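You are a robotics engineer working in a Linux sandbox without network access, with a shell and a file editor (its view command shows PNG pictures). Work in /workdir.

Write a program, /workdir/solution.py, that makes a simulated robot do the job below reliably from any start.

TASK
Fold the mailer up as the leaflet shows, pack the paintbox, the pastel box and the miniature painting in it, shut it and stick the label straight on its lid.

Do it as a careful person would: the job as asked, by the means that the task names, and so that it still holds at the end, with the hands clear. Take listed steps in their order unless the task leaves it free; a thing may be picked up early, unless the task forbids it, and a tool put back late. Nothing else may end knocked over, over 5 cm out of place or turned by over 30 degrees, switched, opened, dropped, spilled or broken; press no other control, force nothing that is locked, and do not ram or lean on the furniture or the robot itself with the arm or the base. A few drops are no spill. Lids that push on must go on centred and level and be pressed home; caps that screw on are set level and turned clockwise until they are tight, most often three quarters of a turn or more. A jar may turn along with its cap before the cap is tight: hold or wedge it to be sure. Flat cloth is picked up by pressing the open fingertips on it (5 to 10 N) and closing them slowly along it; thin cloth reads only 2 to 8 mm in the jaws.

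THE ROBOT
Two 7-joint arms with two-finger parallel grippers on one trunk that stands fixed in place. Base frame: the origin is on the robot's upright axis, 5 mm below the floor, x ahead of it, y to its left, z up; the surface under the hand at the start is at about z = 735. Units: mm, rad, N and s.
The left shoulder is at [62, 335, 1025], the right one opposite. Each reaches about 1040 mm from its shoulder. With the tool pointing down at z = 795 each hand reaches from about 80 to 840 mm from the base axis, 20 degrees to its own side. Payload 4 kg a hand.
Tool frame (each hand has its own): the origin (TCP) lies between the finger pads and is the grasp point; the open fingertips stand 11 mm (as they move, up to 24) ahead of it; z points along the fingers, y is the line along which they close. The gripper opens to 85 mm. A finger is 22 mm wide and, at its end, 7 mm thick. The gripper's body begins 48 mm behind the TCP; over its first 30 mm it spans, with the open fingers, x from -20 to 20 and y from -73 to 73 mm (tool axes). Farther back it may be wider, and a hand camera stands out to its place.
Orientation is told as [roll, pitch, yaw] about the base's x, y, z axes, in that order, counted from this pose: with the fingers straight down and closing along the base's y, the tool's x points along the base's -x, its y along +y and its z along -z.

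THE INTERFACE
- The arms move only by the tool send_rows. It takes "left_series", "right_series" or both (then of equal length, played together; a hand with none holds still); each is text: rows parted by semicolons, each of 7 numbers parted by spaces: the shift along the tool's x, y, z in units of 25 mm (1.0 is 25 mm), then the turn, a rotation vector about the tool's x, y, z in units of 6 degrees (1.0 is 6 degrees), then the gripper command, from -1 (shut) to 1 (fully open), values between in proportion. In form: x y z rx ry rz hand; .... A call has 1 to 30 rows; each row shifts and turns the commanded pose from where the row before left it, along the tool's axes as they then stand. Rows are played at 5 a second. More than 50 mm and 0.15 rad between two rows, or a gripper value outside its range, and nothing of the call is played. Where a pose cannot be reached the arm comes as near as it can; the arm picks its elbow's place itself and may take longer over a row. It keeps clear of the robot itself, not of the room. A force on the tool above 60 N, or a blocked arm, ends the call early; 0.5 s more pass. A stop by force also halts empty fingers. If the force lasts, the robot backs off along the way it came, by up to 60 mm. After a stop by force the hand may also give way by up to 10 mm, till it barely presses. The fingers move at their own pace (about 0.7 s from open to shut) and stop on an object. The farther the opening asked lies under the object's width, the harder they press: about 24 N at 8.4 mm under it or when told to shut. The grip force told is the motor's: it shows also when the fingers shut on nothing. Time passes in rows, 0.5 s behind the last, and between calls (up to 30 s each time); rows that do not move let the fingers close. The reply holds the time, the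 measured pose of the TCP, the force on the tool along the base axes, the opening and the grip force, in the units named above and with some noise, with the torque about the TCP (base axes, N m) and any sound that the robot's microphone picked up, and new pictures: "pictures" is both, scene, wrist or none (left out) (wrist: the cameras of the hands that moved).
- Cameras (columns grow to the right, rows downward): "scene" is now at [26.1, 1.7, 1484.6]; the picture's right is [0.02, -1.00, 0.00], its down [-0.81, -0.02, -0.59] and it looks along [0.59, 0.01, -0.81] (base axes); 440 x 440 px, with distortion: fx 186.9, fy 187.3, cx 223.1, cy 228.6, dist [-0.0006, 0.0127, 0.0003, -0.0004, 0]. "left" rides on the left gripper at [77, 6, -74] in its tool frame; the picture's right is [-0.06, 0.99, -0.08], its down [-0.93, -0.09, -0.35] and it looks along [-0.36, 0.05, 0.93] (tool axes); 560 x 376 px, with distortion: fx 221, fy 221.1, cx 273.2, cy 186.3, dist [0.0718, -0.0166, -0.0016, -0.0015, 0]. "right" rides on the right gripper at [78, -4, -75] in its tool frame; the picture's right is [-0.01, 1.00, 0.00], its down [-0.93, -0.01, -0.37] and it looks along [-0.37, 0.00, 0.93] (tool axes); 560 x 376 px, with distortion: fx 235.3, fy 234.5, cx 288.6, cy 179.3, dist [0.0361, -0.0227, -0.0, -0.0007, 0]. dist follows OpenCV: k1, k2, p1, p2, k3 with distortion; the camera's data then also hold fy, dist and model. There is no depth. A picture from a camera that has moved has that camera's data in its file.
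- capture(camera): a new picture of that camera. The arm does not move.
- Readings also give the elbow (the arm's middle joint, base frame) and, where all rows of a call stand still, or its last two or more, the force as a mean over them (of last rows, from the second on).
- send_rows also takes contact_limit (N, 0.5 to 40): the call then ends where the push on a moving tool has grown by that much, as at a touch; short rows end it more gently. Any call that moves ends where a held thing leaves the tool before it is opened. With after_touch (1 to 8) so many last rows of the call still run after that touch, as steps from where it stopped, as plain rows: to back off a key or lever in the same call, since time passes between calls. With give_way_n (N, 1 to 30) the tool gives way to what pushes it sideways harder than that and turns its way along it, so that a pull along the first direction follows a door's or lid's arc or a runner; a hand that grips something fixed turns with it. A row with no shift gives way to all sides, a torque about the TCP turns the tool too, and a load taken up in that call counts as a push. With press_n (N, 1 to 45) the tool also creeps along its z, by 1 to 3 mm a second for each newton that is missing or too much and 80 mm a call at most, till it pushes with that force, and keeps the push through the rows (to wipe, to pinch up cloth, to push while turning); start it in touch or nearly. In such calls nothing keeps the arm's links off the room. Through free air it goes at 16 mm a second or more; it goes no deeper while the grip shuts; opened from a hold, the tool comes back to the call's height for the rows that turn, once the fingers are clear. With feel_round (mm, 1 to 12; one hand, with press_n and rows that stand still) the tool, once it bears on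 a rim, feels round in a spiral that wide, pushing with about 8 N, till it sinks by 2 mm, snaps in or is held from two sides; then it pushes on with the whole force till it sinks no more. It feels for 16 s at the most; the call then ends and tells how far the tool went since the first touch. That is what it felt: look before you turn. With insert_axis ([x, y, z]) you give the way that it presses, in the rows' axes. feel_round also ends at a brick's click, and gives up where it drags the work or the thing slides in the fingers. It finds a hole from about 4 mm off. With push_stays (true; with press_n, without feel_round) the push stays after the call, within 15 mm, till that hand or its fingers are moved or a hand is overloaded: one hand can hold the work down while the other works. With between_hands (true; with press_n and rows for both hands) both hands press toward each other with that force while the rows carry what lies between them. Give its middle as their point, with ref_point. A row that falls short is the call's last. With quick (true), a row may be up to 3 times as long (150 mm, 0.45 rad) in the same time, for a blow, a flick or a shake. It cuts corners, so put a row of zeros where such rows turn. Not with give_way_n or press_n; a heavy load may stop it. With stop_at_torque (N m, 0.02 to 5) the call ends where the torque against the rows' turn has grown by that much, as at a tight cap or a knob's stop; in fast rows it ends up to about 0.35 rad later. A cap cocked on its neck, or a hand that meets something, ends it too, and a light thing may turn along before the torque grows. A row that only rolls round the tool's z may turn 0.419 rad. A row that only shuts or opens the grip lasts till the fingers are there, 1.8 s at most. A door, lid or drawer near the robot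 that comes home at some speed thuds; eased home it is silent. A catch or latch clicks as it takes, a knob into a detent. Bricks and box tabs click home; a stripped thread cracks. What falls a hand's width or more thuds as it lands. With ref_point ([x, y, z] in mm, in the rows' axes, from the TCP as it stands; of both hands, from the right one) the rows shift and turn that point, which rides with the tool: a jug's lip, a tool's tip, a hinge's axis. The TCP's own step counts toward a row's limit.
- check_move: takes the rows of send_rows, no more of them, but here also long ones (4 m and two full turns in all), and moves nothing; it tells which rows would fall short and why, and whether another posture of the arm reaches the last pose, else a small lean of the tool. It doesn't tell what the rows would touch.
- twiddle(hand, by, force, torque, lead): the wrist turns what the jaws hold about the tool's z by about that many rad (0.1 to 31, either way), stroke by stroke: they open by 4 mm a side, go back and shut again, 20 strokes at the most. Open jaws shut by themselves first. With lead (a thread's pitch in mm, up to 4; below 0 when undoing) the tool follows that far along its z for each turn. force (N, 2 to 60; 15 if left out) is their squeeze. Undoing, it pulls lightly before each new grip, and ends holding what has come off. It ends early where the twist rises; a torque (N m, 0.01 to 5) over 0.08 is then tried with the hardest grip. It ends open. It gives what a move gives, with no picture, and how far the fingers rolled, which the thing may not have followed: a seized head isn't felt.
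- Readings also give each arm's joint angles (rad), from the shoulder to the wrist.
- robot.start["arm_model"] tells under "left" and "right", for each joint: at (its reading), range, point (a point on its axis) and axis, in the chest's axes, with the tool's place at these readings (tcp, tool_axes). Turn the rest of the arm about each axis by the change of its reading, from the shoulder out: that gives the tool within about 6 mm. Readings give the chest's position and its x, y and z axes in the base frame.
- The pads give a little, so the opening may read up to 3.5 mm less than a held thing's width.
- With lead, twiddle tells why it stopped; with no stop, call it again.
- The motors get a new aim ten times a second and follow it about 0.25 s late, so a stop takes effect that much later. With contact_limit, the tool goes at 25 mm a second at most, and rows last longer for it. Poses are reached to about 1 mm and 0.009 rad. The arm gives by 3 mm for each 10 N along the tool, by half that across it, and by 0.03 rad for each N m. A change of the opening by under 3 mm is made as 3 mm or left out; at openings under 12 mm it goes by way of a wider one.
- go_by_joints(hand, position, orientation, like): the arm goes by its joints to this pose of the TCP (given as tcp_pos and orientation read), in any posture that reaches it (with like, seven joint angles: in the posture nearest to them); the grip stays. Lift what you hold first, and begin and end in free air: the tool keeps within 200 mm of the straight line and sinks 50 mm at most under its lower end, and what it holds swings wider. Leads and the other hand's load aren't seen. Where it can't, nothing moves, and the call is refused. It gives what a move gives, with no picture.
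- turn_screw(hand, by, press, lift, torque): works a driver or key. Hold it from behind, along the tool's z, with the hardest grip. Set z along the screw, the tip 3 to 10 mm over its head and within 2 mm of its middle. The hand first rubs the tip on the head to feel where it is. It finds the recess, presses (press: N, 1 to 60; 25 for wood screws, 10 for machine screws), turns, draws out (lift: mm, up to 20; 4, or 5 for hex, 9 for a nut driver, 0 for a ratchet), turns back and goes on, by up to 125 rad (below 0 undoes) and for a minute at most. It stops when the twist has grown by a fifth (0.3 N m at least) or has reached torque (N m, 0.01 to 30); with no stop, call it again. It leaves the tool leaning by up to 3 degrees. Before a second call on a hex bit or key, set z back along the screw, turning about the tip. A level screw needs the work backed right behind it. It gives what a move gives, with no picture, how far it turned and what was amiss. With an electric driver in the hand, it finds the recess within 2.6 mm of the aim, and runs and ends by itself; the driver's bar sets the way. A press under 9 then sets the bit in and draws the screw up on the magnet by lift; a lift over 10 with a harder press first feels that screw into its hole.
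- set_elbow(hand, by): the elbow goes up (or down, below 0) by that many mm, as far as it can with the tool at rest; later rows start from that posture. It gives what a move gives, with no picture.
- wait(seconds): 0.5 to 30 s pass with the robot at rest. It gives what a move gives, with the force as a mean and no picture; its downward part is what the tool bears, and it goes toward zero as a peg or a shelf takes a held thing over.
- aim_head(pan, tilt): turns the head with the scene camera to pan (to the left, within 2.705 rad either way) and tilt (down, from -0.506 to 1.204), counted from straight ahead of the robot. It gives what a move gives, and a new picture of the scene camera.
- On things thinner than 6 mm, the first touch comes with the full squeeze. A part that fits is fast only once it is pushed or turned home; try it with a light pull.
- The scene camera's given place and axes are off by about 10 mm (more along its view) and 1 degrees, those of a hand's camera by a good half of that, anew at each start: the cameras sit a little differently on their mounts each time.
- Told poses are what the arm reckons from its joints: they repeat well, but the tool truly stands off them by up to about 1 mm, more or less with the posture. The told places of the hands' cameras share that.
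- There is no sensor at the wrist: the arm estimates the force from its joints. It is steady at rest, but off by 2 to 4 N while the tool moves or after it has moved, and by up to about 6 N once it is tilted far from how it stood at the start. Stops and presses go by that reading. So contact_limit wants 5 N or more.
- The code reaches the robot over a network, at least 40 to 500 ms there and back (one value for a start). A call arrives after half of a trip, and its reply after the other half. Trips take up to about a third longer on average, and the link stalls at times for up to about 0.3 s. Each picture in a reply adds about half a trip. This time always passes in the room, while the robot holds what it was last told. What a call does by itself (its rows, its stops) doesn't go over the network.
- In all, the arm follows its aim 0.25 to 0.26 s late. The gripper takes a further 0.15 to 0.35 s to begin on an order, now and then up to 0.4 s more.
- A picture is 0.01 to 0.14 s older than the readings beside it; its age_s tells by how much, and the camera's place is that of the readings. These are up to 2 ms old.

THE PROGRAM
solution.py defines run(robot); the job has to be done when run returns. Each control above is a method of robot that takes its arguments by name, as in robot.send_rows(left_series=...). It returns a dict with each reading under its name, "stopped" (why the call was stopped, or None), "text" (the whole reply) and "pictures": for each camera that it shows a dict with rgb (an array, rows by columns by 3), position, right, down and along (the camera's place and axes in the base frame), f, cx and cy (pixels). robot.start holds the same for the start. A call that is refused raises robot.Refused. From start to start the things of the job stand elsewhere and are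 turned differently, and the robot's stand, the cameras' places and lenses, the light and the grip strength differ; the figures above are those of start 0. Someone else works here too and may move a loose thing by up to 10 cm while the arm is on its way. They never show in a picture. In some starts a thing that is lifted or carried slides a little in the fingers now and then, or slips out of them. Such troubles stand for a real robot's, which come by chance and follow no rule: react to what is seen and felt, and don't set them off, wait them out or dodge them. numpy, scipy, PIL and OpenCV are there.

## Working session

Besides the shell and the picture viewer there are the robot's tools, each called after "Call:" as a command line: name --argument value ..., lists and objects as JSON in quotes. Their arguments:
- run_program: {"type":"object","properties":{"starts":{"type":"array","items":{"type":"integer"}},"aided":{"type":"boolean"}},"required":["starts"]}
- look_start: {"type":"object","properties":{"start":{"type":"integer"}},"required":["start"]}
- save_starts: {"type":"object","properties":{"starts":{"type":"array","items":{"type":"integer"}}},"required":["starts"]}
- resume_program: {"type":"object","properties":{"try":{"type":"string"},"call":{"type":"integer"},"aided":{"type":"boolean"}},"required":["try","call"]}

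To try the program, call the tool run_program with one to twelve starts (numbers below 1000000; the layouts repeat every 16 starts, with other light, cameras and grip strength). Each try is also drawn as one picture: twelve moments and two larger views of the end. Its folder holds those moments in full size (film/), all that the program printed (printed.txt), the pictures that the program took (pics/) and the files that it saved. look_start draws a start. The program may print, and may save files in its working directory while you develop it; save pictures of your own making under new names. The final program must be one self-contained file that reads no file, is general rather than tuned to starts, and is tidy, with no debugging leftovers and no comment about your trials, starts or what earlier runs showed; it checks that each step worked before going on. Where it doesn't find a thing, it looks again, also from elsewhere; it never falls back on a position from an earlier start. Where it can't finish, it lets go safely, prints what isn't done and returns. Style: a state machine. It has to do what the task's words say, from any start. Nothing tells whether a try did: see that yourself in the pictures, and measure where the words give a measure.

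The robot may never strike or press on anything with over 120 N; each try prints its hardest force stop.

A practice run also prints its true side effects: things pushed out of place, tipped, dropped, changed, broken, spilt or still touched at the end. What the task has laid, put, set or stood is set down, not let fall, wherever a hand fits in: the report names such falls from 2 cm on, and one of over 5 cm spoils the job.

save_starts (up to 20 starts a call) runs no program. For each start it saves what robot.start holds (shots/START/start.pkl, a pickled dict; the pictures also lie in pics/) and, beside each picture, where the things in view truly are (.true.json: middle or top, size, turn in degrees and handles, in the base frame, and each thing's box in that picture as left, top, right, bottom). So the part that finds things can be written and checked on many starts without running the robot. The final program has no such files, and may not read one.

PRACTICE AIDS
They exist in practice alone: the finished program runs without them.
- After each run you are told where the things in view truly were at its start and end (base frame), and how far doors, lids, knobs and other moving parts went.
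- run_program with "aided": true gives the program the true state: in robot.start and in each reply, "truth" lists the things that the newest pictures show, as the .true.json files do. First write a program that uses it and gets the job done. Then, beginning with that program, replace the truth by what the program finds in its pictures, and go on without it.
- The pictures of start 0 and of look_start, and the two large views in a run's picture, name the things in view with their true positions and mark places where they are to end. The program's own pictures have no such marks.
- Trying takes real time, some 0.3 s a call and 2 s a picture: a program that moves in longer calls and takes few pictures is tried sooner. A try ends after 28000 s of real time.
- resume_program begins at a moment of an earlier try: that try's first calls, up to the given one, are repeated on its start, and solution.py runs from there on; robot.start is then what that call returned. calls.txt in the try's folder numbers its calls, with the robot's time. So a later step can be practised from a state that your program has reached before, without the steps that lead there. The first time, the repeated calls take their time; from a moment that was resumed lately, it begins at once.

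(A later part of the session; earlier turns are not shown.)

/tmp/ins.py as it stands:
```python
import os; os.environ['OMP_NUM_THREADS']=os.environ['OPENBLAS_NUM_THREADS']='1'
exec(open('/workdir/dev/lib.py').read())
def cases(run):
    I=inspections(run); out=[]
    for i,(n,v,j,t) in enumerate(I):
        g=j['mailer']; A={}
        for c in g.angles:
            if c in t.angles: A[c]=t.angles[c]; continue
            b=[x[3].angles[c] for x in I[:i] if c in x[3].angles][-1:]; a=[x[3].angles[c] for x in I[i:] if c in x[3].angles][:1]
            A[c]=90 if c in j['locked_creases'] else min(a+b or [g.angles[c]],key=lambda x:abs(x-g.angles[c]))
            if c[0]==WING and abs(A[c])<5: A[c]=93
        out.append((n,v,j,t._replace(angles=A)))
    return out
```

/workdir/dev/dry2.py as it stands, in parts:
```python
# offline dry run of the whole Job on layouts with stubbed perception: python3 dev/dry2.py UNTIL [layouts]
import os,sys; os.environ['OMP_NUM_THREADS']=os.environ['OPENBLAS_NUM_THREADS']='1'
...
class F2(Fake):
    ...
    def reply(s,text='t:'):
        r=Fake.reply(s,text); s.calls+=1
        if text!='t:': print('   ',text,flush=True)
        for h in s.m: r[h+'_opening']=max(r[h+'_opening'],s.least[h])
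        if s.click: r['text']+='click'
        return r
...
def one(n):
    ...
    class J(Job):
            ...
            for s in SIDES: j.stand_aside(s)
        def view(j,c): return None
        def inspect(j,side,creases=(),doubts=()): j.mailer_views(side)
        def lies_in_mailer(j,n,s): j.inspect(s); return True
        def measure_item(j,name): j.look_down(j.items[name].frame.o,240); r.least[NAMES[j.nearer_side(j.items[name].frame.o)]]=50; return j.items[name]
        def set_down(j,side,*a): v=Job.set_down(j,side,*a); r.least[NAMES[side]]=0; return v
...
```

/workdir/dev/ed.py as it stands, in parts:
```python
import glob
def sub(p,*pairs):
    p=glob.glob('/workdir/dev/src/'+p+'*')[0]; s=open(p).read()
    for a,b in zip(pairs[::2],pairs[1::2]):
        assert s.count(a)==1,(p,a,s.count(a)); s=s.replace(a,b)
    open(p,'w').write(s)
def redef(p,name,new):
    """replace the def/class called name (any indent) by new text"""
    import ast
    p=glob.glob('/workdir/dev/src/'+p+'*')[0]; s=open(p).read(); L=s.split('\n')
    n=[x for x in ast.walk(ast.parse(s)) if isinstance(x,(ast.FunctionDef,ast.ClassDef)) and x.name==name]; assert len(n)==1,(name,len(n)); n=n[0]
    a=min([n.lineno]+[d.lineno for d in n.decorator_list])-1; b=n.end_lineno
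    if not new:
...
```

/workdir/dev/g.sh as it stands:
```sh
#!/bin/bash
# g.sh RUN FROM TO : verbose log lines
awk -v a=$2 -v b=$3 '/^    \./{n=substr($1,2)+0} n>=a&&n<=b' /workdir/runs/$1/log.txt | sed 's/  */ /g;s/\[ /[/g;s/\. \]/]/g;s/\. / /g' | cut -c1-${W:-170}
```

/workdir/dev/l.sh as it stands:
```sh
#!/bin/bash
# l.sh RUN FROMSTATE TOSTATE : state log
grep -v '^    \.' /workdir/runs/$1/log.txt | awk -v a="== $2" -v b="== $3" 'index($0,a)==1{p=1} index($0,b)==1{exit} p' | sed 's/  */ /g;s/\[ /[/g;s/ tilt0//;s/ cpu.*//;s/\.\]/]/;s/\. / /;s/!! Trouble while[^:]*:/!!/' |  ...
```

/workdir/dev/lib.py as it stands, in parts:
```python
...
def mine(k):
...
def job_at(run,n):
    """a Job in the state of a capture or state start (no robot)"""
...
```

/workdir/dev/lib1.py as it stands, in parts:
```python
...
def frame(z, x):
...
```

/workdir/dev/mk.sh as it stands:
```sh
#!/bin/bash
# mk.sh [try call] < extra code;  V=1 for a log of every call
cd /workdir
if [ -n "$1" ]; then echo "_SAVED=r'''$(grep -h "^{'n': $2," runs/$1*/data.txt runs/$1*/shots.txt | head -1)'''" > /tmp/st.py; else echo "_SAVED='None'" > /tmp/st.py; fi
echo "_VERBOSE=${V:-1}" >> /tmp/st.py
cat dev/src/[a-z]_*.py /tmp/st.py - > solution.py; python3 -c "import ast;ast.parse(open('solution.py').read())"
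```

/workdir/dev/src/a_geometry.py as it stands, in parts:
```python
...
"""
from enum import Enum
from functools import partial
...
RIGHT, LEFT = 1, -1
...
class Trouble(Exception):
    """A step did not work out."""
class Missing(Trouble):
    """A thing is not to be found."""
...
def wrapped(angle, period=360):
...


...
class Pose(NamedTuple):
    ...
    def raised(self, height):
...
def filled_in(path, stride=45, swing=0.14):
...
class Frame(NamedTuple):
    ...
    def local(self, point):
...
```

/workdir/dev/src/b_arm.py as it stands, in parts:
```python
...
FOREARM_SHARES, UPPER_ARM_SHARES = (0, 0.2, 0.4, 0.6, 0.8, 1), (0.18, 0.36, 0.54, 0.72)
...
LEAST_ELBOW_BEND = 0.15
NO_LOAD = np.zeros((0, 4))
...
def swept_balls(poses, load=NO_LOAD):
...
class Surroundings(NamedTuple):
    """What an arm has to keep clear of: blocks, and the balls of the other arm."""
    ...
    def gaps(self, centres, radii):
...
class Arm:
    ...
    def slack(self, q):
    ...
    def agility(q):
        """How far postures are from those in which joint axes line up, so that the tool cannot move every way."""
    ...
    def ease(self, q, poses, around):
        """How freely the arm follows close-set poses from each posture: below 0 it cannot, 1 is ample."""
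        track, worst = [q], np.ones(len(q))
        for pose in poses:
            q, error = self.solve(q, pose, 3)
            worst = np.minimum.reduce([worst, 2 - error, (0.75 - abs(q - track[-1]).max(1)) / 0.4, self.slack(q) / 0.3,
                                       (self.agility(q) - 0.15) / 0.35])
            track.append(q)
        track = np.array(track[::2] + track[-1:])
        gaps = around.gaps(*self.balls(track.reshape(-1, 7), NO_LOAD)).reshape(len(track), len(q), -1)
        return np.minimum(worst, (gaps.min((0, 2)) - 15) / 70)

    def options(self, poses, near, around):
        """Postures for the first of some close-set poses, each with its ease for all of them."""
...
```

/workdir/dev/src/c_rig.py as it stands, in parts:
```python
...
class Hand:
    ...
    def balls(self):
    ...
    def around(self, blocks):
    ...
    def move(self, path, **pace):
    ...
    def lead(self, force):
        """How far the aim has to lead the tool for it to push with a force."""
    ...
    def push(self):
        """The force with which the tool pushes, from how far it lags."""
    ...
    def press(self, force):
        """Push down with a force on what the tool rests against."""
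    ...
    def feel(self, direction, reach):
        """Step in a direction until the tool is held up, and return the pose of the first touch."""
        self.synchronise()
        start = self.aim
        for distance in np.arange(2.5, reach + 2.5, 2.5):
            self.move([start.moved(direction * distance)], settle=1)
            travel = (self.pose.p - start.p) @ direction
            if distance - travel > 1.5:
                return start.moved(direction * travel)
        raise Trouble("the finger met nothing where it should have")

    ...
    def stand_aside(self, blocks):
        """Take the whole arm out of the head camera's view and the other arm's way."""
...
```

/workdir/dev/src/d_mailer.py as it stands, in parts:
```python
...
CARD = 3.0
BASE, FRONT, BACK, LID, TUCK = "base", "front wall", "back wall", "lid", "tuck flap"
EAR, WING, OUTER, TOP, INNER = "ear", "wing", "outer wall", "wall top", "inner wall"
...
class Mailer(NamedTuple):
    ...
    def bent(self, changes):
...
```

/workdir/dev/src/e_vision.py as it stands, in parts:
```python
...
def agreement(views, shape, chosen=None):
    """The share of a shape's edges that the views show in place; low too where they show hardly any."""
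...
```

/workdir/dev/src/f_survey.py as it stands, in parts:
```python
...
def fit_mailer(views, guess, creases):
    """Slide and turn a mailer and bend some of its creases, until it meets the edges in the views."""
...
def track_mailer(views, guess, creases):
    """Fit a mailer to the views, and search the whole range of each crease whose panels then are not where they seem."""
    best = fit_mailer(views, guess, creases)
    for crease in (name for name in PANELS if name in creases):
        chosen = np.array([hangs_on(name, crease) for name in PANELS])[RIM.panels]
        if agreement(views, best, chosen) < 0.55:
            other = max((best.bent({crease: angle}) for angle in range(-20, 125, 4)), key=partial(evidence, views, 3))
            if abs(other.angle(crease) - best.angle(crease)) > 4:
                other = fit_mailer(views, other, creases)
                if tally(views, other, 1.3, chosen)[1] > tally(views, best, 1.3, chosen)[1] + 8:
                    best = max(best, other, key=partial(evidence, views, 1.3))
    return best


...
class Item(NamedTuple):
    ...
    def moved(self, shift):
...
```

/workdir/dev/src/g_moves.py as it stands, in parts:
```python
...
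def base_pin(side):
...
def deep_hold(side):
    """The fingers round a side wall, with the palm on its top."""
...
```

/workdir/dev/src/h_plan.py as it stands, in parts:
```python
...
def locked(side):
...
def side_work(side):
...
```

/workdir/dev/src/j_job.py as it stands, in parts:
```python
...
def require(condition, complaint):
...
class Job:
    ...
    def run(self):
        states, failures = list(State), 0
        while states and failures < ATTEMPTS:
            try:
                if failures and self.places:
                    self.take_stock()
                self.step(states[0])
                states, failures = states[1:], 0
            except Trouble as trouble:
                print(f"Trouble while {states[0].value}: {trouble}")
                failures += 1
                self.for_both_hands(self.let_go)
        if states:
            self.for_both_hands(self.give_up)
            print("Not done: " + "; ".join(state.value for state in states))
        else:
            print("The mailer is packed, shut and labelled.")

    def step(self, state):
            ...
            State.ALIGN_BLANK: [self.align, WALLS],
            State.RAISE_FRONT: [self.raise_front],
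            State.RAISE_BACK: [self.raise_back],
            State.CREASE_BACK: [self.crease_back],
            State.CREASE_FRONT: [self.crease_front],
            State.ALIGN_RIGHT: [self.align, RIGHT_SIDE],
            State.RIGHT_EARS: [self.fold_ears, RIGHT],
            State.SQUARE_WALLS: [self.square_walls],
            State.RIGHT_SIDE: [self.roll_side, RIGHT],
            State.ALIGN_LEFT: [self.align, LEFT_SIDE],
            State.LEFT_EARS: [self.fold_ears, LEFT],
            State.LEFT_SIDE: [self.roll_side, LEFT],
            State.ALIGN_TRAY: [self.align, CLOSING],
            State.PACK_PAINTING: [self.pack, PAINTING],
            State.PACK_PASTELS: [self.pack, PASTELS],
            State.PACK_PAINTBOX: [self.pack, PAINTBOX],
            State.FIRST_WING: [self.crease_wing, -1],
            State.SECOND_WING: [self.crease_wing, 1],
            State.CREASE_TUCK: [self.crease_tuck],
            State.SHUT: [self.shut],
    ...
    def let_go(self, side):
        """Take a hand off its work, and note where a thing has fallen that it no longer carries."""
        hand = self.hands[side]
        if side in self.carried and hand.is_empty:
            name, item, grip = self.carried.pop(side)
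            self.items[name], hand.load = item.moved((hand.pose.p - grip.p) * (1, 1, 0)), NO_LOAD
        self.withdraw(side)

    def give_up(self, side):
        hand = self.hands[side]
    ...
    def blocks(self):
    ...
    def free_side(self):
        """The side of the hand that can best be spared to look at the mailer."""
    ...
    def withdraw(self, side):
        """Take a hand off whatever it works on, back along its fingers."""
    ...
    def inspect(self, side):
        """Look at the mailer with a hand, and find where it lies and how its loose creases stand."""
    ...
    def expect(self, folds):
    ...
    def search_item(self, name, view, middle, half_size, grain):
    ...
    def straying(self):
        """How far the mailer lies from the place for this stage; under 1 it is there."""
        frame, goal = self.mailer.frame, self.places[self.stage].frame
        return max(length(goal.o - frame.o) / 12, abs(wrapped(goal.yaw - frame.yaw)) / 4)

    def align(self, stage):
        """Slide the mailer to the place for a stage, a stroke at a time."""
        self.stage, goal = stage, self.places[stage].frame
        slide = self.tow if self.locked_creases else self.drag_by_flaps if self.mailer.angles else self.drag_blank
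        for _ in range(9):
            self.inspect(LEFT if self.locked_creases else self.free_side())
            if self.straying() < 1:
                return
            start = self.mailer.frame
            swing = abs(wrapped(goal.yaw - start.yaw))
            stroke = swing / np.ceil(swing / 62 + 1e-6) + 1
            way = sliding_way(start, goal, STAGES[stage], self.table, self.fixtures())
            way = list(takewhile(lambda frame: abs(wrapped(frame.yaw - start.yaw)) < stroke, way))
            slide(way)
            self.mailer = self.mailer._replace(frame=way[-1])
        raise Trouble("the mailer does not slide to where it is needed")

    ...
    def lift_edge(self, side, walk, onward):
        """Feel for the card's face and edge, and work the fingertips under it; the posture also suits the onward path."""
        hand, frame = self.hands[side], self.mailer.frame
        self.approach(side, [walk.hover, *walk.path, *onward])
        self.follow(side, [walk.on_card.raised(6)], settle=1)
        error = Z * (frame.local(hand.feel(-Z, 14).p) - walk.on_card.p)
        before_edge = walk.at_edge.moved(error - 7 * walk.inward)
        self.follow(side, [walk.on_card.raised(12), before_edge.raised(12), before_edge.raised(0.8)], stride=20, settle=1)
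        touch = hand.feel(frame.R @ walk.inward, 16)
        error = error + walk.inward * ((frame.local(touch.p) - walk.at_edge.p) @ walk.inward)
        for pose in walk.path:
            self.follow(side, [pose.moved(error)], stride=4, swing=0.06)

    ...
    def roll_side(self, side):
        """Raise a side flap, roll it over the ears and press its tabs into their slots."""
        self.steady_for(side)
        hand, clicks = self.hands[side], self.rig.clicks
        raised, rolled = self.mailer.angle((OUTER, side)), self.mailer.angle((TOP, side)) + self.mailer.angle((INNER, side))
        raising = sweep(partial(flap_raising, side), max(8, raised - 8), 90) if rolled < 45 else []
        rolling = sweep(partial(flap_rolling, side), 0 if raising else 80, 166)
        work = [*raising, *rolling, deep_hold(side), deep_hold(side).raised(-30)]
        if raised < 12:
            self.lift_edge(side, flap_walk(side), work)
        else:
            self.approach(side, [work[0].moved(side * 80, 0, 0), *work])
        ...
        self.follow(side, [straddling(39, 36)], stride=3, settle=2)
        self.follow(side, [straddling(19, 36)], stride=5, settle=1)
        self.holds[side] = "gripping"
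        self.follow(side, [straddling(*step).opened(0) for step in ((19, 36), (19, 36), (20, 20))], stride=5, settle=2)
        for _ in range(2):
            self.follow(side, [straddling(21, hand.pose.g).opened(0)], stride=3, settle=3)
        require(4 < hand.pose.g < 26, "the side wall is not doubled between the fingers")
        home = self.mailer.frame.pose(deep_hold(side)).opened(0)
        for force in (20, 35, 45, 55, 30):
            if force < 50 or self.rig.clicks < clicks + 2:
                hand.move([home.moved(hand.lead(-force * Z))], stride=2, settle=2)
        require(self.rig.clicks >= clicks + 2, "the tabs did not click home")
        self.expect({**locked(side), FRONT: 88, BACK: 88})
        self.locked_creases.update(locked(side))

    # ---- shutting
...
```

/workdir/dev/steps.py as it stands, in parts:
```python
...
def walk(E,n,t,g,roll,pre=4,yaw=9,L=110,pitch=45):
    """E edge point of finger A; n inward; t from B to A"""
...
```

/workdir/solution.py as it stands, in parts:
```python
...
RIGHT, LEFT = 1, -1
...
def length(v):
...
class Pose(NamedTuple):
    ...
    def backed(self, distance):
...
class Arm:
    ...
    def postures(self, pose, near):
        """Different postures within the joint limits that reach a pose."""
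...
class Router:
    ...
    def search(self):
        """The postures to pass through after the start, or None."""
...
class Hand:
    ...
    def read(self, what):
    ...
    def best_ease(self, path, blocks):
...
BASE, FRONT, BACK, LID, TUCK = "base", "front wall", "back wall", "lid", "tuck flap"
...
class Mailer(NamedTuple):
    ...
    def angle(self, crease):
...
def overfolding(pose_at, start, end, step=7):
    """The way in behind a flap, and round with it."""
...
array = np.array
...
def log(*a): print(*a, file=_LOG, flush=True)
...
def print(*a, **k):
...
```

```bash
cd /workdir; grep -n "wall_squaring" runs/060_start64/solution.py | cut -c1-170; cat > /tmp/a.py <<'E'
exec(open('/workdir/dev/lib.py').read())
for n in (470,506):
    j=job_at('060_start64',n); h=j.hands[1]
    for fr in (j.mailer.frame,j.places[1].frame):
        path=fr.path(overfolding(partial(wall_squaring, RIGHT, BACK), j.mailer.angle(BACK), 96, 4))
        print([round(length(p.backed(309).p-h.arm.shoulder)) for p in path],[len(h.arm.postures(p,h.joints)) for p in path], h.best_ease(path,[]))
        P=h.arm.postures(path[0],h.joints); print(P[:2])
import re
for d in sorted(glob.glob('runs/060_*')):
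    L=[l for l in open(d+'/log.txt') if l.startswith('    .')]; out=[]
    for i,l in enumerate(L):
        if 'lift_edge:2017' in l and 'lift_edge:2017' not in L[i-1]:
            k=i
            while 'lift_edge:2017' in L[k+1]: k+=1
            P=[np.array(re.search(r'[rl]\[([^\]]*)\]',x).group(1).split(),float) for x in L[i-2:k+1]]
            ax=int(abs(P[0]-P[1])[:2].argmax())
            out.append('%s z%.1f e%.1f up%.1f'%('xy'[ax],P[2][2]-P[0][2]+3,abs(P[-1][ax]-P[0][ax])-(20,30)[ax],P[-1][2]-P[2][2]))
    print(d[-2:],' | '.join(out))
E
python3 /tmp/a.py
```

```text
1284:def wall_squaring(side, wall, angle, gap=0):
1398:    walls = [(side, overfolding(partial(wall_squaring, side, wall), (75, 95), 40)) for wall in (BACK, FRONT) if side == RIGHT]
2112:                pushing = overfolding(partial(wall_squaring, RIGHT, wall), (self.mailer.angle(wall), utmost), 4)
[733, 728, 715, 704, 694, 684, 673, 665, 657] [0, 78, 75, 79, 77, 79, 77, 67, 66] -9.0
[]
[714, 709, 696, 686, 676, 666, 655, 647, 640] [79, 80, 80, 76, 69, 78, 72, 69, 71] 1.0
[[ 0.2  1.3 -1.2  0.4  0.3  1.4  1.2]
 [ 0.2  1.2 -1.   0.5  0.2  1.4  1.2]]
[730, 724, 712, 701, 691, 681, 671, 662, 655] [76, 79, 74, 77, 77, 80, 77, 67, 66] 0.31730041210589127
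[[ 0.3  1.3 -1.1  0.2  0.3  1.5  1.3]
 [ 0.3  1.3 -1.5  0.2  0.7  1.5  1.2]]
[713, 708, 695, 685, 675, 665, 655, 647, 640] [81, 79, 80, 76, 68, 78, 72, 69, 71] 1.0
[[ 0.2  1.3 -1.2  0.5  0.3  1.4  1.2]
 [ 0.2  1.2 -1.   0.5  0.2  1.4  1.2]]
56 y z0.6 e1.1 up0.3 | x z1.6 e0.5 up-0.8
59 y z1.2 e0.2 up-0.1 | x z0.5 e1.7 up0.4 | x z1.0 e0.9 up0.7 | x z0.7 e-0.5 up-0.1
60 
62 y z0.9 e0.7 up0.3 | x z0.7 e-0.6 up0.3
64 y z0.9 e1.2 up0.3 | x z0.6 e-0.6 up0.3 | x z1.7 e-10.5 up1.2 | x z0.9 e0.1 up0.0 | x z1.3 e-0.8 up0.9
65 y z1.0 e1.7 up0.1 | x z1.0 e0.8 up0.8
66 y z1.0 e-0.8 up0.0 | x z1.2 e-10.6 up1.7 | x z1.1 e1.5 up0.3 | x z0.9 e-10.5 up1.9 | x z0.5 e0.1 up-0.1
67 y z0.8 e6.9 up0.0 | y z0.4 e0.6 up0.5 | x z0.6 e0.5 up0.2
68 y z0.8 e0.2 up0.2 | x z1.1 e-0.5 up0.7 | x z1.3 e0.7 up0.0 | x z0.7 e-0.3 up-0.4
69 y z1.3 e0.2 up-0.1 | x z1.1 e-0.5 up0.9 | x z0.6 e0.9 up0.3 | x z1.3 e-10.5 up1.5 | x z1.0 e1.2 up-0.2
70 y z1.1 e0.1 up0.4 | x z0.4 e-0.3 up0.1 | x z0.7 e-0.0 up0.3 | x z1.2 e0.2 up-0.3
71 y z0.7 e0.2 up0.7 | x z0.7 e-0.1 up1.1 | x z0.5 e-0.4 up0.2 | x z1.2 e-9.0 up1.8 | x z1.0 e0.9 up0.7 | x z0.6 e2.3 up0.1
```

```bash
cd /workdir; for s in 68 70; do n=$(grep "passed its limit" runs/060_start$s/log.txt | head -1 | awk '{print $2}'); W=200 dev/g.sh 060_start$s $((n-4)) $((n+1)); done; n=$(grep "out of reach" runs/060_start70/log.txt | head -1 | awk '{print $2}');  dev/g.sh 060_start70 $((n-3)) $((n+1)); dev/l.sh 060_start70 PLAN MAKE_ROOM;  dev/l.sh 060_start70 ALIGN_LEFT LEFT_EARS; dev/l.sh 060_start71 RAISE_BACK CREASE_BACK
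```

```text
 .484 t911 w look:1734
 I a0.86 #485 [435 188.] -79.3 err[0.1 -0.8 0.7] -0.7 tilt0 BW=77(77) FW=86(86) LBE=-12(-12) LFE=-8(-9) RBE=93(93) RFE=26(26)
 .486 t915 s reach:1669 r[155.6 -72.6 52.9] F[0 1 -1] g0.0 s0.66
 .487 t922 s follow:1677 r[132.4 -33.8 10] F[2 -1 0] g0.0 s0.80
 # 488 ['stopped in row 16 (left hand): the force on the tool passed its limit at 60 N (the readings are from after the stop); the commanded pose is now the measured one']
 .488 t926 s follow:1677 r[83.7 -12.7 13] F[2 0 0] g0.0 s0.86
!! Trouble while folding the right ears in: stopped in row 16 (left hand): the force on the tool passed its limit at 60 N (the readings are from after the stop); the commanded pose is now the measured
 .489 t927 s withdraw:1683 r[83.5 -12.6 12.7] F[2 0 0] g0.0 s0.86
 .427 t909 g reach:1669 r[120.5 -202.8 136.8] F[1 1 0] g0.0 s0.39
 .428 t912 g reach:1669 r[133.1 -109 53.5] F[2 -1 0] g0.0 s0.55
 .429 t913 s reach:1669 r[133.3 -108.2 52.4] F[1 0 0] g0.0 s0.55
 .430 t920 s follow:1677 r[138 -42.5 9.9] F[1 1 1] g0.0 s0.65
 # 431 ['stopped in row 16 (left hand): the force on the tool passed its limit at 60 N (the readings are from after the stop); the commanded pose is now the measured one']
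 .431 t924 s follow:1677 r[103.7 -12 14.3] F[1 -2 1] g0.0 s0.73
!! Trouble while folding the right ears in: stopped in row 16 (left hand): the force on the tool passed its limit at 60 N (the readings are from after the stop); the commanded pose is now the measured
 .432 t925 s withdraw:1683 r[105.2 -12.4 13.9] F[1 2 0] g0.0 s0.73
 .566 t1242 s reach:1669 l[-154.7 -40.1 207.2] F[-1 2 0] g0.0 s0.41
 .567 t1243 w look:1734
 # 569 ['left hand out of reach, approached as far as the arm can: row 3 (row 3: the arm would meet the other arm; short by 19.0 mm and 0.07 rad)']
 .569 t1246 s reach:1669 l[-118.8 -100.3 247.1] F[-1 2 0] g0.0 s0.84
!! Trouble while sliding the mailer to the left hand: a pose is out of reach
 .570 t1247 s withdraw:1683 r[93.9 18.4 13.1] F[1 0 0] g9.2 s0.46
== PLAN #60 t132
 0.81 [450 30. 720.3] -106 s1 0.83 [510. 90. 720.3] -90 s1 0.59 [570. -210. 720.3] -66 s-1 0.40 [530. 0. 720.3] -74 s-1
== ALIGN_LEFT #543 t1186
 I a0.85 #556 [517 103] -80.6  BW=88(88) FW=88(88) L=2(1) LBE=-12 LFE=-10
 # 569 ['left hand out of reach, approached as far as the arm can: row 3 (row 3: the arm would meet the other arm; short by 19.0 mm and 0.07 rad)']
!! a pose is out of reach
 I a0.88 #581 [571 -209] -65.8  BW=88 FW=88(88) LBE=-12 LFE=-10(-10)
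== ALIGN_LEFT #581 t1272
 I a0.84 #587 [572 -208] -66.0  BW=88 FW=88(88) LBE=-12 LFE=-11(-10)
== RAISE_BACK #222 t428
 I a0.96 #240 [449 -66] -114.2  FW=27(28)
 I a0.98 #276 [449 -66] -113.9  FW=28(28)
!! the back wall still lies flat
 I a0.98 #284 [449 -66] -113.9  FW=27(28)
== RAISE_BACK #284 t538
 I a0.98 #299 [450 -66] -114.0  FW=27(28)
 I a0.89 #335 [450 -65] -112.8  BW=38(38) FW=27(28)
```

```bash
cd /workdir; for s in 56 62 65 67; do E=1 dev/l.sh 060_start$s RIGHT_EARS SQUARE_WALLS | head -6; done; cat > /tmp/a.py <<'E'
exec(open('/workdir/dev/lib.py').read())
for side,hold in ((RIGHT,base_pin(LEFT)),(LEFT,deep_hold(RIGHT))):
    c,r=swept_balls([hold]); S=Surroundings([],c[0],r)
    for h,p in side_work(side)[:-1]: print(side,S.gaps(*swept_balls(filled_in(p))).min().round())
E
python3 /tmp/a.py
```

```text
== RIGHT_EARS #410 t672
 I a0.86 #421 [510 113] -88.9 err[-0.2 -0.3 -0. ] -0.1 BW=77(77) FW=85(85) LBE=-10(-10) LFE=-8(-9) RBE=-10 RFE=-9(-9)
 I a0.82 #435 [510 113] -88.9 err[0.1 0.2 -0. ] -0.1 BW=77(77) FW=85(85) LBE=-10(-10) LFE=-9(-9) RBE=95(94) RFE=-9
 I a0.84 #450 [527 146] -71.7 err[0.4 -0.4 -0. ] -0.3 BW=127(77) FW=87(86) L=-6(0) LBE=-2(-10) LFE=-8(-9) RBE=85(94) RFE=20(20)
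!! an ear still stands out
!! the left arm has no free way to where it is needed
== RIGHT_EARS #325 t593
 I a0.91 #337 [452 175] -82.5 err[-0.2 -0.2 0.5] -0.5 BW=77(77) FW=86(86) LBE=-10(-10) LFE=-9(-10) RBE=-11 RFE=-10(-10)
 I a0.90 #350 [452 175] -82.5 err[-0. -0. 0.5] -0.5 BW=77(78) FW=86(86) LBE=-10(-10) LFE=-9(-10) RBE=94(94) RFE=-9
 I a0.77 #365 [463 212] -65.4 err[0.8 -0.7 0.5] -0.6 BW=126(78) FW=87(87) LBE=-2(-10) LFE=-9(-10) RBE=96(94) RFE=23(23)
!! an ear still stands out
!! the left arm has no free way to where it is needed
== RIGHT_EARS #415 t831
 I a0.90 #425 [528 54] -90.8 err[1.1 -0.2 0.3] -0.2 BW=77(78) FW=86(86) LBE=-12(-12) LFE=-9(-10) RBE=-13 RFE=-10(-10)
 I a0.91 #439 [528 54] -90.8 err[1.4 0.2 0.3] -0.2 BW=77(78) FW=86(86) LBE=-13(-12) LFE=-9(-10) RBE=94(94) RFE=-10
 I a0.84 #453 [545 87] -73.8 err[1.3 0.2 0.3] -0.2 BW=126(78) FW=87(87) L=-4(0) LBE=-2(-12) LFE=-9(-10) RBE=80(94) RFE=19(19)
!! an ear still stands out
!! the left arm has no free way to where it is needed
== RIGHT_EARS #389 t708
 I a0.88 #399 [508 154] -87.3 err[0.2 -0.5 -0.4] 0.3 BW=82(82) FW=86(86) LBE=-12(-12) LFE=-8(-8) RBE=-12 RFE=-9(-8)
 I a0.89 #415 [508 154] -87.3 err[0.1 -0.6 -0.4] 0.3 BW=79(79) FW=86(86) LBE=-12(-12) LFE=-8(-8) RBE=93(93) RFE=-9
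 I a0.81 #429 [524 188] -69.6 err[0.3 0.3 -0.4] -0.4 BW=125(79) FW=87(87) L=-2(0) LBE=-3(-12) LFE=-8(-8) RBE=76(93) RFE=19(20)
!! an ear still stands out
!! the left arm has no free way to where it is needed
1 45.0
1 77.0
1 79.0
1 130.0
1 91.0
-1 55.0
-1 91.0
-1 96.0
```

```bash
cd /workdir; python3 - <<'E'
exec(open('dev/ed.py').read())
sub('b_','''            worst = np.minimum.reduce([worst, 2 - error, (0.75 - abs(q - track[-1]).max(1)) / 0.4, self.slack(q) / 0.3,
                                       (self.agility(q) - 0.15) / 0.35])
            track.append(q)
        track = np.array(track[::2] + track[-1:])
        gaps = around.gaps(*self.balls(track.reshape(-1, 7), NO_LOAD)).reshape(len(track), len(q), -1)
        return np.minimum(worst, (gaps.min((0, 2)) - 15) / 70)
''','''            worst = np.minimum.reduce([worst, 2 - error, (0.75 - abs(q - track[-1]).max(1)) / 0.4, self.slack(q) / 0.3,
                                       (self.agility(q) - 0.15) / 0.35, (q[:, 3] ** 2 - LEAST_ELBOW_BEND ** 2) / 0.39])
            track.append(q)
        track = np.array(track[::2] + track[-1:])
        centres, radii = self.balls(track.reshape(-1, 7), NO_LOAD)
        room, elbow_out = (around.gaps(centres, radii).min(1) - 15) / 70, 0.4 - self.side * centres[:, len(FOREARM_SHARES) - 1, 1] / 600
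        return np.minimum(worst, np.minimum(room, elbow_out).reshape(len(track), -1).min(0))
''')
sub('f_','''    best = fit_mailer(views, guess, creases)
    for crease''','''    best = fit_mailer(views, guess, creases)
    if length(best.frame.o - guess.frame.o) > 10:
        best = fit_mailer(views, guess._replace(frame=best.frame), creases)
    for crease''',
'''            other = max((best.bent({crease: angle}) for angle in range(-20, 125, 4)), key=partial(evidence, views, 3))
''','''            angles = range(-20, 101 if crease in (FRONT, BACK) else 125, 4)
            other = max((best.bent({crease: angle}) for angle in angles), key=partial(evidence, views, 3))
''')
sub('a_','from enum import Enum','from contextlib import suppress\nfrom enum import Enum')
sub('c_','raise Trouble("the finger met nothing','raise Missing("the finger met nothing')
sub('j_','''before_edge.raised(0.8)], stride=20, settle=1)
        touch = hand.feel(frame.R @ walk.inward, 16)
        error = error + walk.inward * ((frame.local(touch.p) - walk.at_edge.p) @ walk.inward)
''','''before_edge.raised(0.5)], stride=20, settle=1)
        with suppress(Missing):
            offset = (frame.local(hand.feel(frame.R @ walk.inward, 12).p) - walk.at_edge.p) @ walk.inward
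            if abs(offset) < 3:
                error = error + walk.inward * offset
''',
'self.take_stock()','self.take_stock(failures)',
'State.RIGHT_SIDE: [self.roll_side, RIGHT]','State.RIGHT_SIDE: [self.lock_side, RIGHT]',
'State.LEFT_SIDE: [self.roll_side, LEFT]','State.LEFT_SIDE: [self.lock_side, LEFT]',
'hand, clicks = self.hands[side], self.rig.clicks','hand = self.hands[side]',
'''        for force in (20, 35, 45, 55, 30):
            if force < 50 or self.rig.clicks < clicks + 2:
                hand.move([home.moved(hand.lead(-force * Z))], stride=2, settle=2)
        require(self.rig.clicks >= clicks + 2, "the tabs did not click home")
        self.expect({**locked(side), FRONT: 88, BACK: 88})
        self.locked_creases.update(locked(side))
''','''        for force in range(20, 60, 7):
            if hand.push()[2] > (-48 if self.rig.clicks < 2 else -30):
                hand.move([home.moved(hand.lead(-force * Z))], stride=2, settle=2)
        hand.press(25)

    def lock_side(self, side):
        if self.rig.clicks < 2:
            self.roll_side(side)
        require(self.rig.clicks >= 2, "the tabs did not click home")
        self.rig.clicks = 0
        self.expect({**locked(side), FRONT: 88, BACK: 88})
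        self.locked_creases.update(locked(side))
''',
'def align(self, stage):','def align(self, stage, tolerance=1):',
'if self.straying() < 1:','if self.straying() < tolerance:',
'return max(length(goal.o - frame.o) / 12, abs(wrapped(goal.yaw - frame.yaw)) / 4)','return max(length(goal.o - frame.o) / 9, abs(wrapped(goal.yaw - frame.yaw)) / 3)')
redef('j_','take_stock','''
    def take_stock(self, failures):
        """After a trouble, begin afresh: take the free arms aside, look at the mailer, and slide it back if it has strayed."""
        for side, hand in self.hands.items():
            if not len(hand.load):
                self.stand_aside(side)
        self.inspect(self.free_side())
        has_handle = self.locked_creases or self.mailer.angle((OUTER, RIGHT)) < 12
        is_packing = self.carried or self.stack_height > CARD
        tolerance = 1.5 if failures == 1 else 0.5
        if self.stage is not None and has_handle and not is_packing and self.straying() > tolerance:
            self.align(self.stage, tolerance)
''')
sub('j_','''        self.withdraw(side)
        self.hands[side].stand_aside(self.blocks())
''','''        """Take an arm out of the way; if it is hemmed in, it first draws further back and up."""
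        self.withdraw(side)
        hand = self.hands[side]
        try:
            hand.stand_aside(self.blocks())
        except Trouble:
            hand.move([hand.aim.backed(50).raised(50)], stride=10)
            hand.stand_aside(self.blocks())
''')
E
cat > /tmp/a.py <<'E'
exec(open('/tmp/ins.py').read())
for run,nn in (('060_start56',450),('060_start62',365),('060_start65',453),('060_start67',429)):
    for n,v,j,t in cases(run):
        if n==nn:
            g=j['mailer']; f=track_mailer(v,g,[c for c in g.angles if c not in j['locked_creases']])
            print(run,n,'a%.2f'%agreement(v,f),f.frame.local(t.frame.o),{mine(c):(round(f.angle(c)),t.angle(c)) for c in f.angles})
E
python3 /tmp/a.py
```

```text
060_start56 450 a0.89 [ 0.3 -0.2  0. ] {'FW': (87, 86.5), 'BW': (77, 77.0), 'L': (1, 0.1), 'RBE': (94, 94.0), 'LBE': (-11, -10.0), 'RFE': (20, 20.5), 'LFE': (-9, -9.0)}
060_start62 365 a0.92 [ 0.3 -0.1  0. ] {'FW': (87, 86.9), 'BW': (78, 77.9), 'L': (1, 0.1), 'RBE': (94, 93.9), 'LBE': (-11, -10.2), 'RFE': (23, 23.2), 'LFE': (-9, -9.5)}
060_start65 453 a0.87 [0.7 0.5 0. ] {'FW': (87, 86.9), 'BW': (78, 78.0), 'L': (0, 0.0), 'RBE': (94, 93.6), 'LBE': (-13, -12.5), 'RFE': (19, 19.1), 'LFE': (-9, -9.7)}
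060_start67 429 a0.91 [0.2 0.6 0. ] {'FW': (87, 86.7), 'BW': (79, 79.0), 'L': (1, 0.4), 'RBE': (93, 92.7), 'LBE': (-13, -12.0), 'RFE': (19, 19.8), 'LFE': (-8, -8.5)}
```

```bash
cd /workdir; python3 - <<'E'
s=open('dev/dry2.py').read()
s=s.replace("        for h in s.m: r[h+'_opening']=max(r[h+'_opening'],s.least[h])","        for h in s.m: r[h+'_gripper_force']=max(0,s.least[h]-r[h+'_opening'])*3; r[h+'_opening']=max(r[h+'_opening'],s.least[h])")
s=s.replace("        def view(j,c): return None\n","        def view(j,c): return None\n        def search_item(j,name,*a): return j.items[name]\n")
s=s.replace("]]=50; return j.items[name]","]]=2*j.items[name].half[1]; return j.items[name]")
open('dev/dry2.py','w').write(s)
E
ls dev/dry_more.py; rm -f /tmp/places*.txt; time python3 dev/dry2.py X 2 12
```

```text
2 t1498 calls690 gbj129 slack0.09 crease_wi:665>approach:171 gap(27, lock_side:655>follow:175) (0, align:394>drag:423, 8) (1, 60)
12 t1607 calls707 gbj146 slack0.08 tack:784 gap(27, lock_side:655>follow:175) (20, lock_side:655>follow:175, 8) (1, 60)ls: cannot access 'dev/dry_more.py': No such file or directory

real	1m52.255s
user	3m6.732s
sys	0m0.140s
```

```bash
cd /workdir; dev/mk.sh </dev/null; (python3 dev/dry2.py X 0 1 3 4 5 6 7 8 9 10 11 13 14 15 > /tmp/dry.txt 2>&1 &)
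```

```text
(no output)
```

Call:
run_program --starts '[72,73,74,76,77,78,79,81,82,83,85,86]' --aided true

```text
start 72: the program ran to its end; ended at 1243 s after 705 calls; force stops 0; side effects: none; picture: runs/065_start72/film.png
truly, at the start (base frame, mm): mailer middle [593.0, -53.0, 729.0], turned 77.0 degrees; paintbox middle [591.0, 326.0, 736.0], turned 116.0 degrees; mailer inside top [589.0, -52.0, 731.0], turned 77.0 degrees; pastel box middle [499.0, 313.0, 736.0], turned 12.0 degrees; miniature painting middle [400.0, 242.0, 736.0], turned -96.0 degrees; label middle [569.0, -365.0, 803.0], turned -92.0 degrees; mailer left back ear middle [477.0, -149.0, 729.0], turned to 0.0 degrees (shut 90.0, open 0.0); mailer left outer wall middle [562.0, -183.0, 729.0], turned to -0.0 degrees (shut 90.0, open 0.0); mailer back wall middle [503.0, -31.0, 729.0], turned to -0.0 degrees (shut 90.0, open 0.0); mailer left wall top middle [553.0, -220.0, 729.0], turned to 0.0 degrees (shut 90.0, open 0.0); mailer left lid wing middle [389.0, -120.0, 729.0], turned to 0.0 degrees (shut 90.0, open 0.0); mailer left inner wall middle [545.0, -257.0, 729.0], turned to 0.0 degrees (shut 90.0, open 0.0); mailer left front ear middle [654.0, -191.0, 729.0], turned to -0.0 degrees (shut 90.0, open 0.0); mailer lid middle [415.0, -10.0, 729.0], turned to -0.0 degrees (shut 90.0, open 0.0); mailer front wall middle [683.0, -74.0, 729.0], turned to 0.0 degrees (shut 90.0, open 0.0); mailer right back ear middle [533.0, 86.0, 729.0], turned to 0.0 degrees (shut 90.0, open 0.0)
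truly, at the end (base frame, mm): mailer middle [510.0, 61.0, 729.0], turned -74.0 degrees; paintbox middle [631.0, 327.0, 736.0], turned 116.0 degrees; mailer inside top [514.0, 62.0, 731.0], turned -74.0 degrees; pastel box middle [499.0, 452.0, 736.0], turned 13.0 degrees; miniature painting middle [507.0, 61.0, 739.0], turned 16.0 degrees; label middle [569.0, -365.0, 803.0], turned -92.0 degrees; mailer tuck flap middle [566.0, 78.0, 942.0], turned to 0.9 degrees (shut 90.0, open 0.0); mailer left lid wing middle [534.0, 186.0, 855.0], turned to 0.0 degrees (shut 90.0, open 0.0); mailer lid middle [566.0, 78.0, 855.0], turned to 0.3 degrees (shut 90.0, open 0.0); mailer left wall top middle [483.0, 153.0, 800.0], turned to 81.6 degrees (shut 90.0, open 0.0); mailer left inner wall middle [484.0, 149.0, 766.0], turned to 97.8 degrees (shut 90.0, open 0.0); mailer left outer wall middle [482.0, 156.0, 765.0], turned to 89.7 degrees (shut 90.0, open 0.0); mailer right lid wing middle [598.0, -31.0, 855.0], turned to 0.0 degrees (shut 90.0, open 0.0); mailer front wall middle [454.0, 45.0, 764.0], turned to 89.4 degrees (shut 90.0, open 0.0); mailer back wall middle [565.0, 78.0, 764.0], turned to 89.4 degrees (shut 90.0, open 0.0); mailer right wall top middle [536.0, -30.0, 799.0], turned to 93.4 degrees (shut 90.0, open 0.0)
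truly, parts that move: mailer left back ear turns from 90 (shut) to 0 (open) degrees: 0 at the start, -26.6 to 151.9 on the way, 89.5 at the end; mailer left outer wall turns from 90 (shut) to 0 (open) degrees: -0 at the start, -0.2 to 90.3 on the way, 89.7 at the end; mailer back wall turns from 90 (shut) to 0 (open) degrees: -0 at the start, -0 to 147.4 on the way, 89.4 at the end; mailer left wall top turns from 90 (shut) to 0 (open) degrees: 0 at the start, -0.3 to 99.2 on the way, 81.6 at the end; mailer left lid wing turns from 90 (shut) to 0 (open) degrees: 0 at the start, 0 to 0.1 on the way, 0 at the end; mailer left inner wall turns from 90 (shut) to 0 (open) degrees: 0 at the start, 0 to 109.6 on the way, 97.8 at the end; mailer left front ear turns from 90 (shut) to 0 (open) degrees: -0 at the start, -20.7 to 153.5 on the way, 89.5 at the end; mailer lid turns from 90 (shut) to 0 (open) degrees: -0 at the start, -0 to 9.4 on the way, 0.3 at the end

start 73: the program ran to its end; ended at 1216 s after 678 calls; force stops 0; side effects: none; picture: runs/065_start73/film.png
truly, at the start (base frame, mm): mailer middle [438.0, -150.0, 732.0], turned -93.0 degrees; paintbox middle [631.0, 302.0, 739.0], turned -5.0 degrees; mailer inside top [442.0, -150.0, 734.0], turned -93.0 degrees; pastel box middle [715.0, 213.0, 739.0], turned -106.0 degrees; miniature painting middle [696.0, 71.0, 738.0], turned 165.0 degrees; label middle [471.0, -498.0, 806.0], turned -88.0 degrees; mailer left inner wall middle [450.0, 59.0, 732.0], turned to 0.0 degrees (shut 90.0, open 0.0); mailer left wall top middle [448.0, 21.0, 732.0], turned to 0.0 degrees (shut 90.0, open 0.0); mailer left outer wall middle [446.0, -17.0, 732.0], turned to -0.0 degrees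 (shut 90.0, open 0.0); mailer left back ear middle [536.0, -35.0, 732.0], turned to 0.0 degrees (shut 90.0, open 0.0); mailer left lid wing middle [628.0, -48.0, 732.0], turned to 0.0 degrees (shut 90.0, open 0.0); mailer back wall middle [531.0, -156.0, 732.0], turned to -0.0 degrees (shut 90.0, open 0.0); mailer right back ear middle [523.0, -276.0, 732.0], turned to 0.0 degrees (shut 90.0, open 0.0); mailer left front ear middle [354.0, -25.0, 732.0], turned to -0.0 degrees (shut 90.0, open 0.0); mailer right outer wall middle [431.0, -284.0, 732.0], turned to -0.0 degrees (shut 90.0, open 0.0); mailer right lid wing middle [615.0, -274.0, 732.0], turned to 0.0 degrees (shut 90.0, open 0.0)
truly, at the end (base frame, mm): mailer middle [512.0, 28.0, 732.0], turned -74.0 degrees; paintbox middle [731.0, 303.0, 739.0], turned -4.0 degrees; mailer inside top [516.0, 29.0, 734.0], turned -74.0 degrees; pastel box middle [475.0, 333.0, 739.0], turned -106.0 degrees; miniature painting middle [509.0, 27.0, 741.0], turned 15.0 degrees; label middle [471.0, -498.0, 806.0], turned -88.0 degrees; mailer tuck flap middle [567.0, 43.0, 945.0], turned to 0.9 degrees (shut 90.0, open 0.0); mailer left lid wing middle [537.0, 152.0, 858.0], turned to 0.0 degrees (shut 90.0, open 0.0); mailer lid middle [567.0, 43.0, 858.0], turned to 0.4 degrees (shut 90.0, open 0.0); mailer left wall top middle [486.0, 120.0, 803.0], turned to 80.4 degrees (shut 90.0, open 0.0); mailer left inner wall middle [487.0, 116.0, 769.0], turned to 98.9 degrees (shut 90.0, open 0.0); mailer left outer wall middle [485.0, 123.0, 767.0], turned to 89.7 degrees (shut 90.0, open 0.0); mailer front wall middle [456.0, 12.0, 767.0], turned to 89.5 degrees (shut 90.0, open 0.0); mailer right lid wing middle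 [598.0, -65.0, 858.0], turned to 0.0 degrees (shut 90.0, open 0.0); mailer back wall middle [567.0, 43.0, 767.0], turned to 89.7 degrees (shut 90.0, open 0.0); mailer right wall top middle [537.0, -64.0, 802.0], turned to 92.2 degrees (shut 90.0, open 0.0)
truly, parts that move: mailer left inner wall turns from 90 (shut) to 0 (open) degrees: 0 at the start, 0 to 109.5 on the way, 98.9 at the end; mailer left wall top turns from 90 (shut) to 0 (open) degrees: 0 at the start, -0.2 to 99.1 on the way, 80.4 at the end; mailer left outer wall turns from 90 (shut) to 0 (open) degrees: -0 at the start, -0.2 to 90.3 on the way, 89.7 at the end; mailer left back ear turns from 90 (shut) to 0 (open) degrees: 0 at the start, -27.8 to 154.3 on the way, 89.5 at the end; mailer left lid wing turns from 90 (shut) to 0 (open) degrees: 0 at the start, 0 to 0 on the way, 0 at the end; mailer back wall turns from 90 (shut) to 0 (open) degrees: -0 at the start, -0 to 148.2 on the way, 89.7 at the end; mailer right back ear turns from 90 (shut) to 0 (open) degrees: 0 at the start, -27.8 to 155.9 on the way, 89.5 at the end; mailer left front ear turns from 90 (shut) to 0 (open) degrees: -0 at the start, -21.3 to 150.1 on the way, 89.5 at the end

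start 74: the program ran to its end; ended at 839 s after 405 calls; force stops 0; side effects: none; picture: runs/065_start74/film.png
truly, at the start (base frame, mm): mailer middle [509.0, -20.0, 725.0], turned -126.0 degrees; paintbox middle [496.0, 319.0, 732.0], turned 173.0 degrees; mailer inside top [513.0, -23.0, 727.0], turned -126.0 degrees; pastel box middle [610.0, 398.0, 731.0], turned 58.0 degrees; miniature painting middle [427.0, 216.0, 732.0], turned 166.0 degrees; label middle [702.0, -356.0, 799.0], turned -75.0 degrees; mailer right back ear middle [513.0, -172.0, 725.0], turned to 0.0 degrees (shut 90.0, open 0.0); mailer back wall middle [585.0, -74.0, 725.0], turned to -0.0 degrees (shut 90.0, open 0.0); mailer right outer wall middle [432.0, -129.0, 725.0], turned to -0.0 degrees (shut 90.0, open 0.0); mailer right lid wing middle [592.0, -219.0, 725.0], turned to 0.0 degrees (shut 90.0, open 0.0); mailer right wall top middle [409.0, -160.0, 725.0], turned to 0.0 degrees (shut 90.0, open 0.0); mailer lid middle [658.0, -127.0, 725.0], turned to -0.0 degrees (shut 90.0, open 0.0); mailer right inner wall middle [387.0, -191.0, 725.0], turned to 0.0 degrees (shut 90.0, open 0.0); mailer right front ear middle [365.0, -65.0, 725.0], turned to -0.0 degrees (shut 90.0, open 0.0); mailer front wall middle [434.0, 33.0, 725.0], turned to 0.0 degrees (shut 90.0, open 0.0); mailer left inner wall middle [631.0, 150.0, 725.0], turned to 0.0 degrees (shut 90.0, open 0.0)
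truly, at the end (base frame, mm): mailer middle [512.0, 28.0, 725.0], turned -106.0 degrees; paintbox middle [535.0, 540.0, 732.0], turned 173.0 degrees; mailer inside top [516.0, 27.0, 727.0], turned -106.0 degrees; pastel box middle [610.0, 398.0, 731.0], turned 58.0 degrees; miniature painting middle [408.0, 436.0, 732.0], turned 166.0 degrees; label middle [702.0, -356.0, 799.0], turned -75.0 degrees
truly, parts that move: mailer right back ear turns from 90 (shut) to 0 (open) degrees: 0 at the start, 0 to 0 on the way, 0 at the end; mailer back wall turns from 90 (shut) to 0 (open) degrees: -0 at the start, -0 to 4.3 on the way, 0 at the end; mailer right outer wall turns from 90 (shut) to 0 (open) degrees: -0 at the start, -0 to 0.5 on the way, 0 at the end; mailer right lid wing turns from 90 (shut) to 0 (open) degrees: 0 at the start, 0 to 0 on the way, 0 at the end; mailer right wall top turns from 90 (shut) to 0 (open) degrees: 0 at the start, 0 to 0 on the way, -0 at the end; mailer lid turns from 90 (shut) to 0 (open) degrees: -0 at the start, -0 to -0 on the way, -0 at the end; mailer right inner wall turns from 90 (shut) to 0 (open) degrees: 0 at the start, 0 to 0.1 on the way, 0 at the end; mailer right front ear turns from 90 (shut) to 0 (open) degrees: -0 at the start, -0 to 0.1 on the way, 0 at the end

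start 76: the program ran to its end; ended at 1603 s after 736 calls; force stops 0; side effects: none; picture: runs/065_start76/film.png
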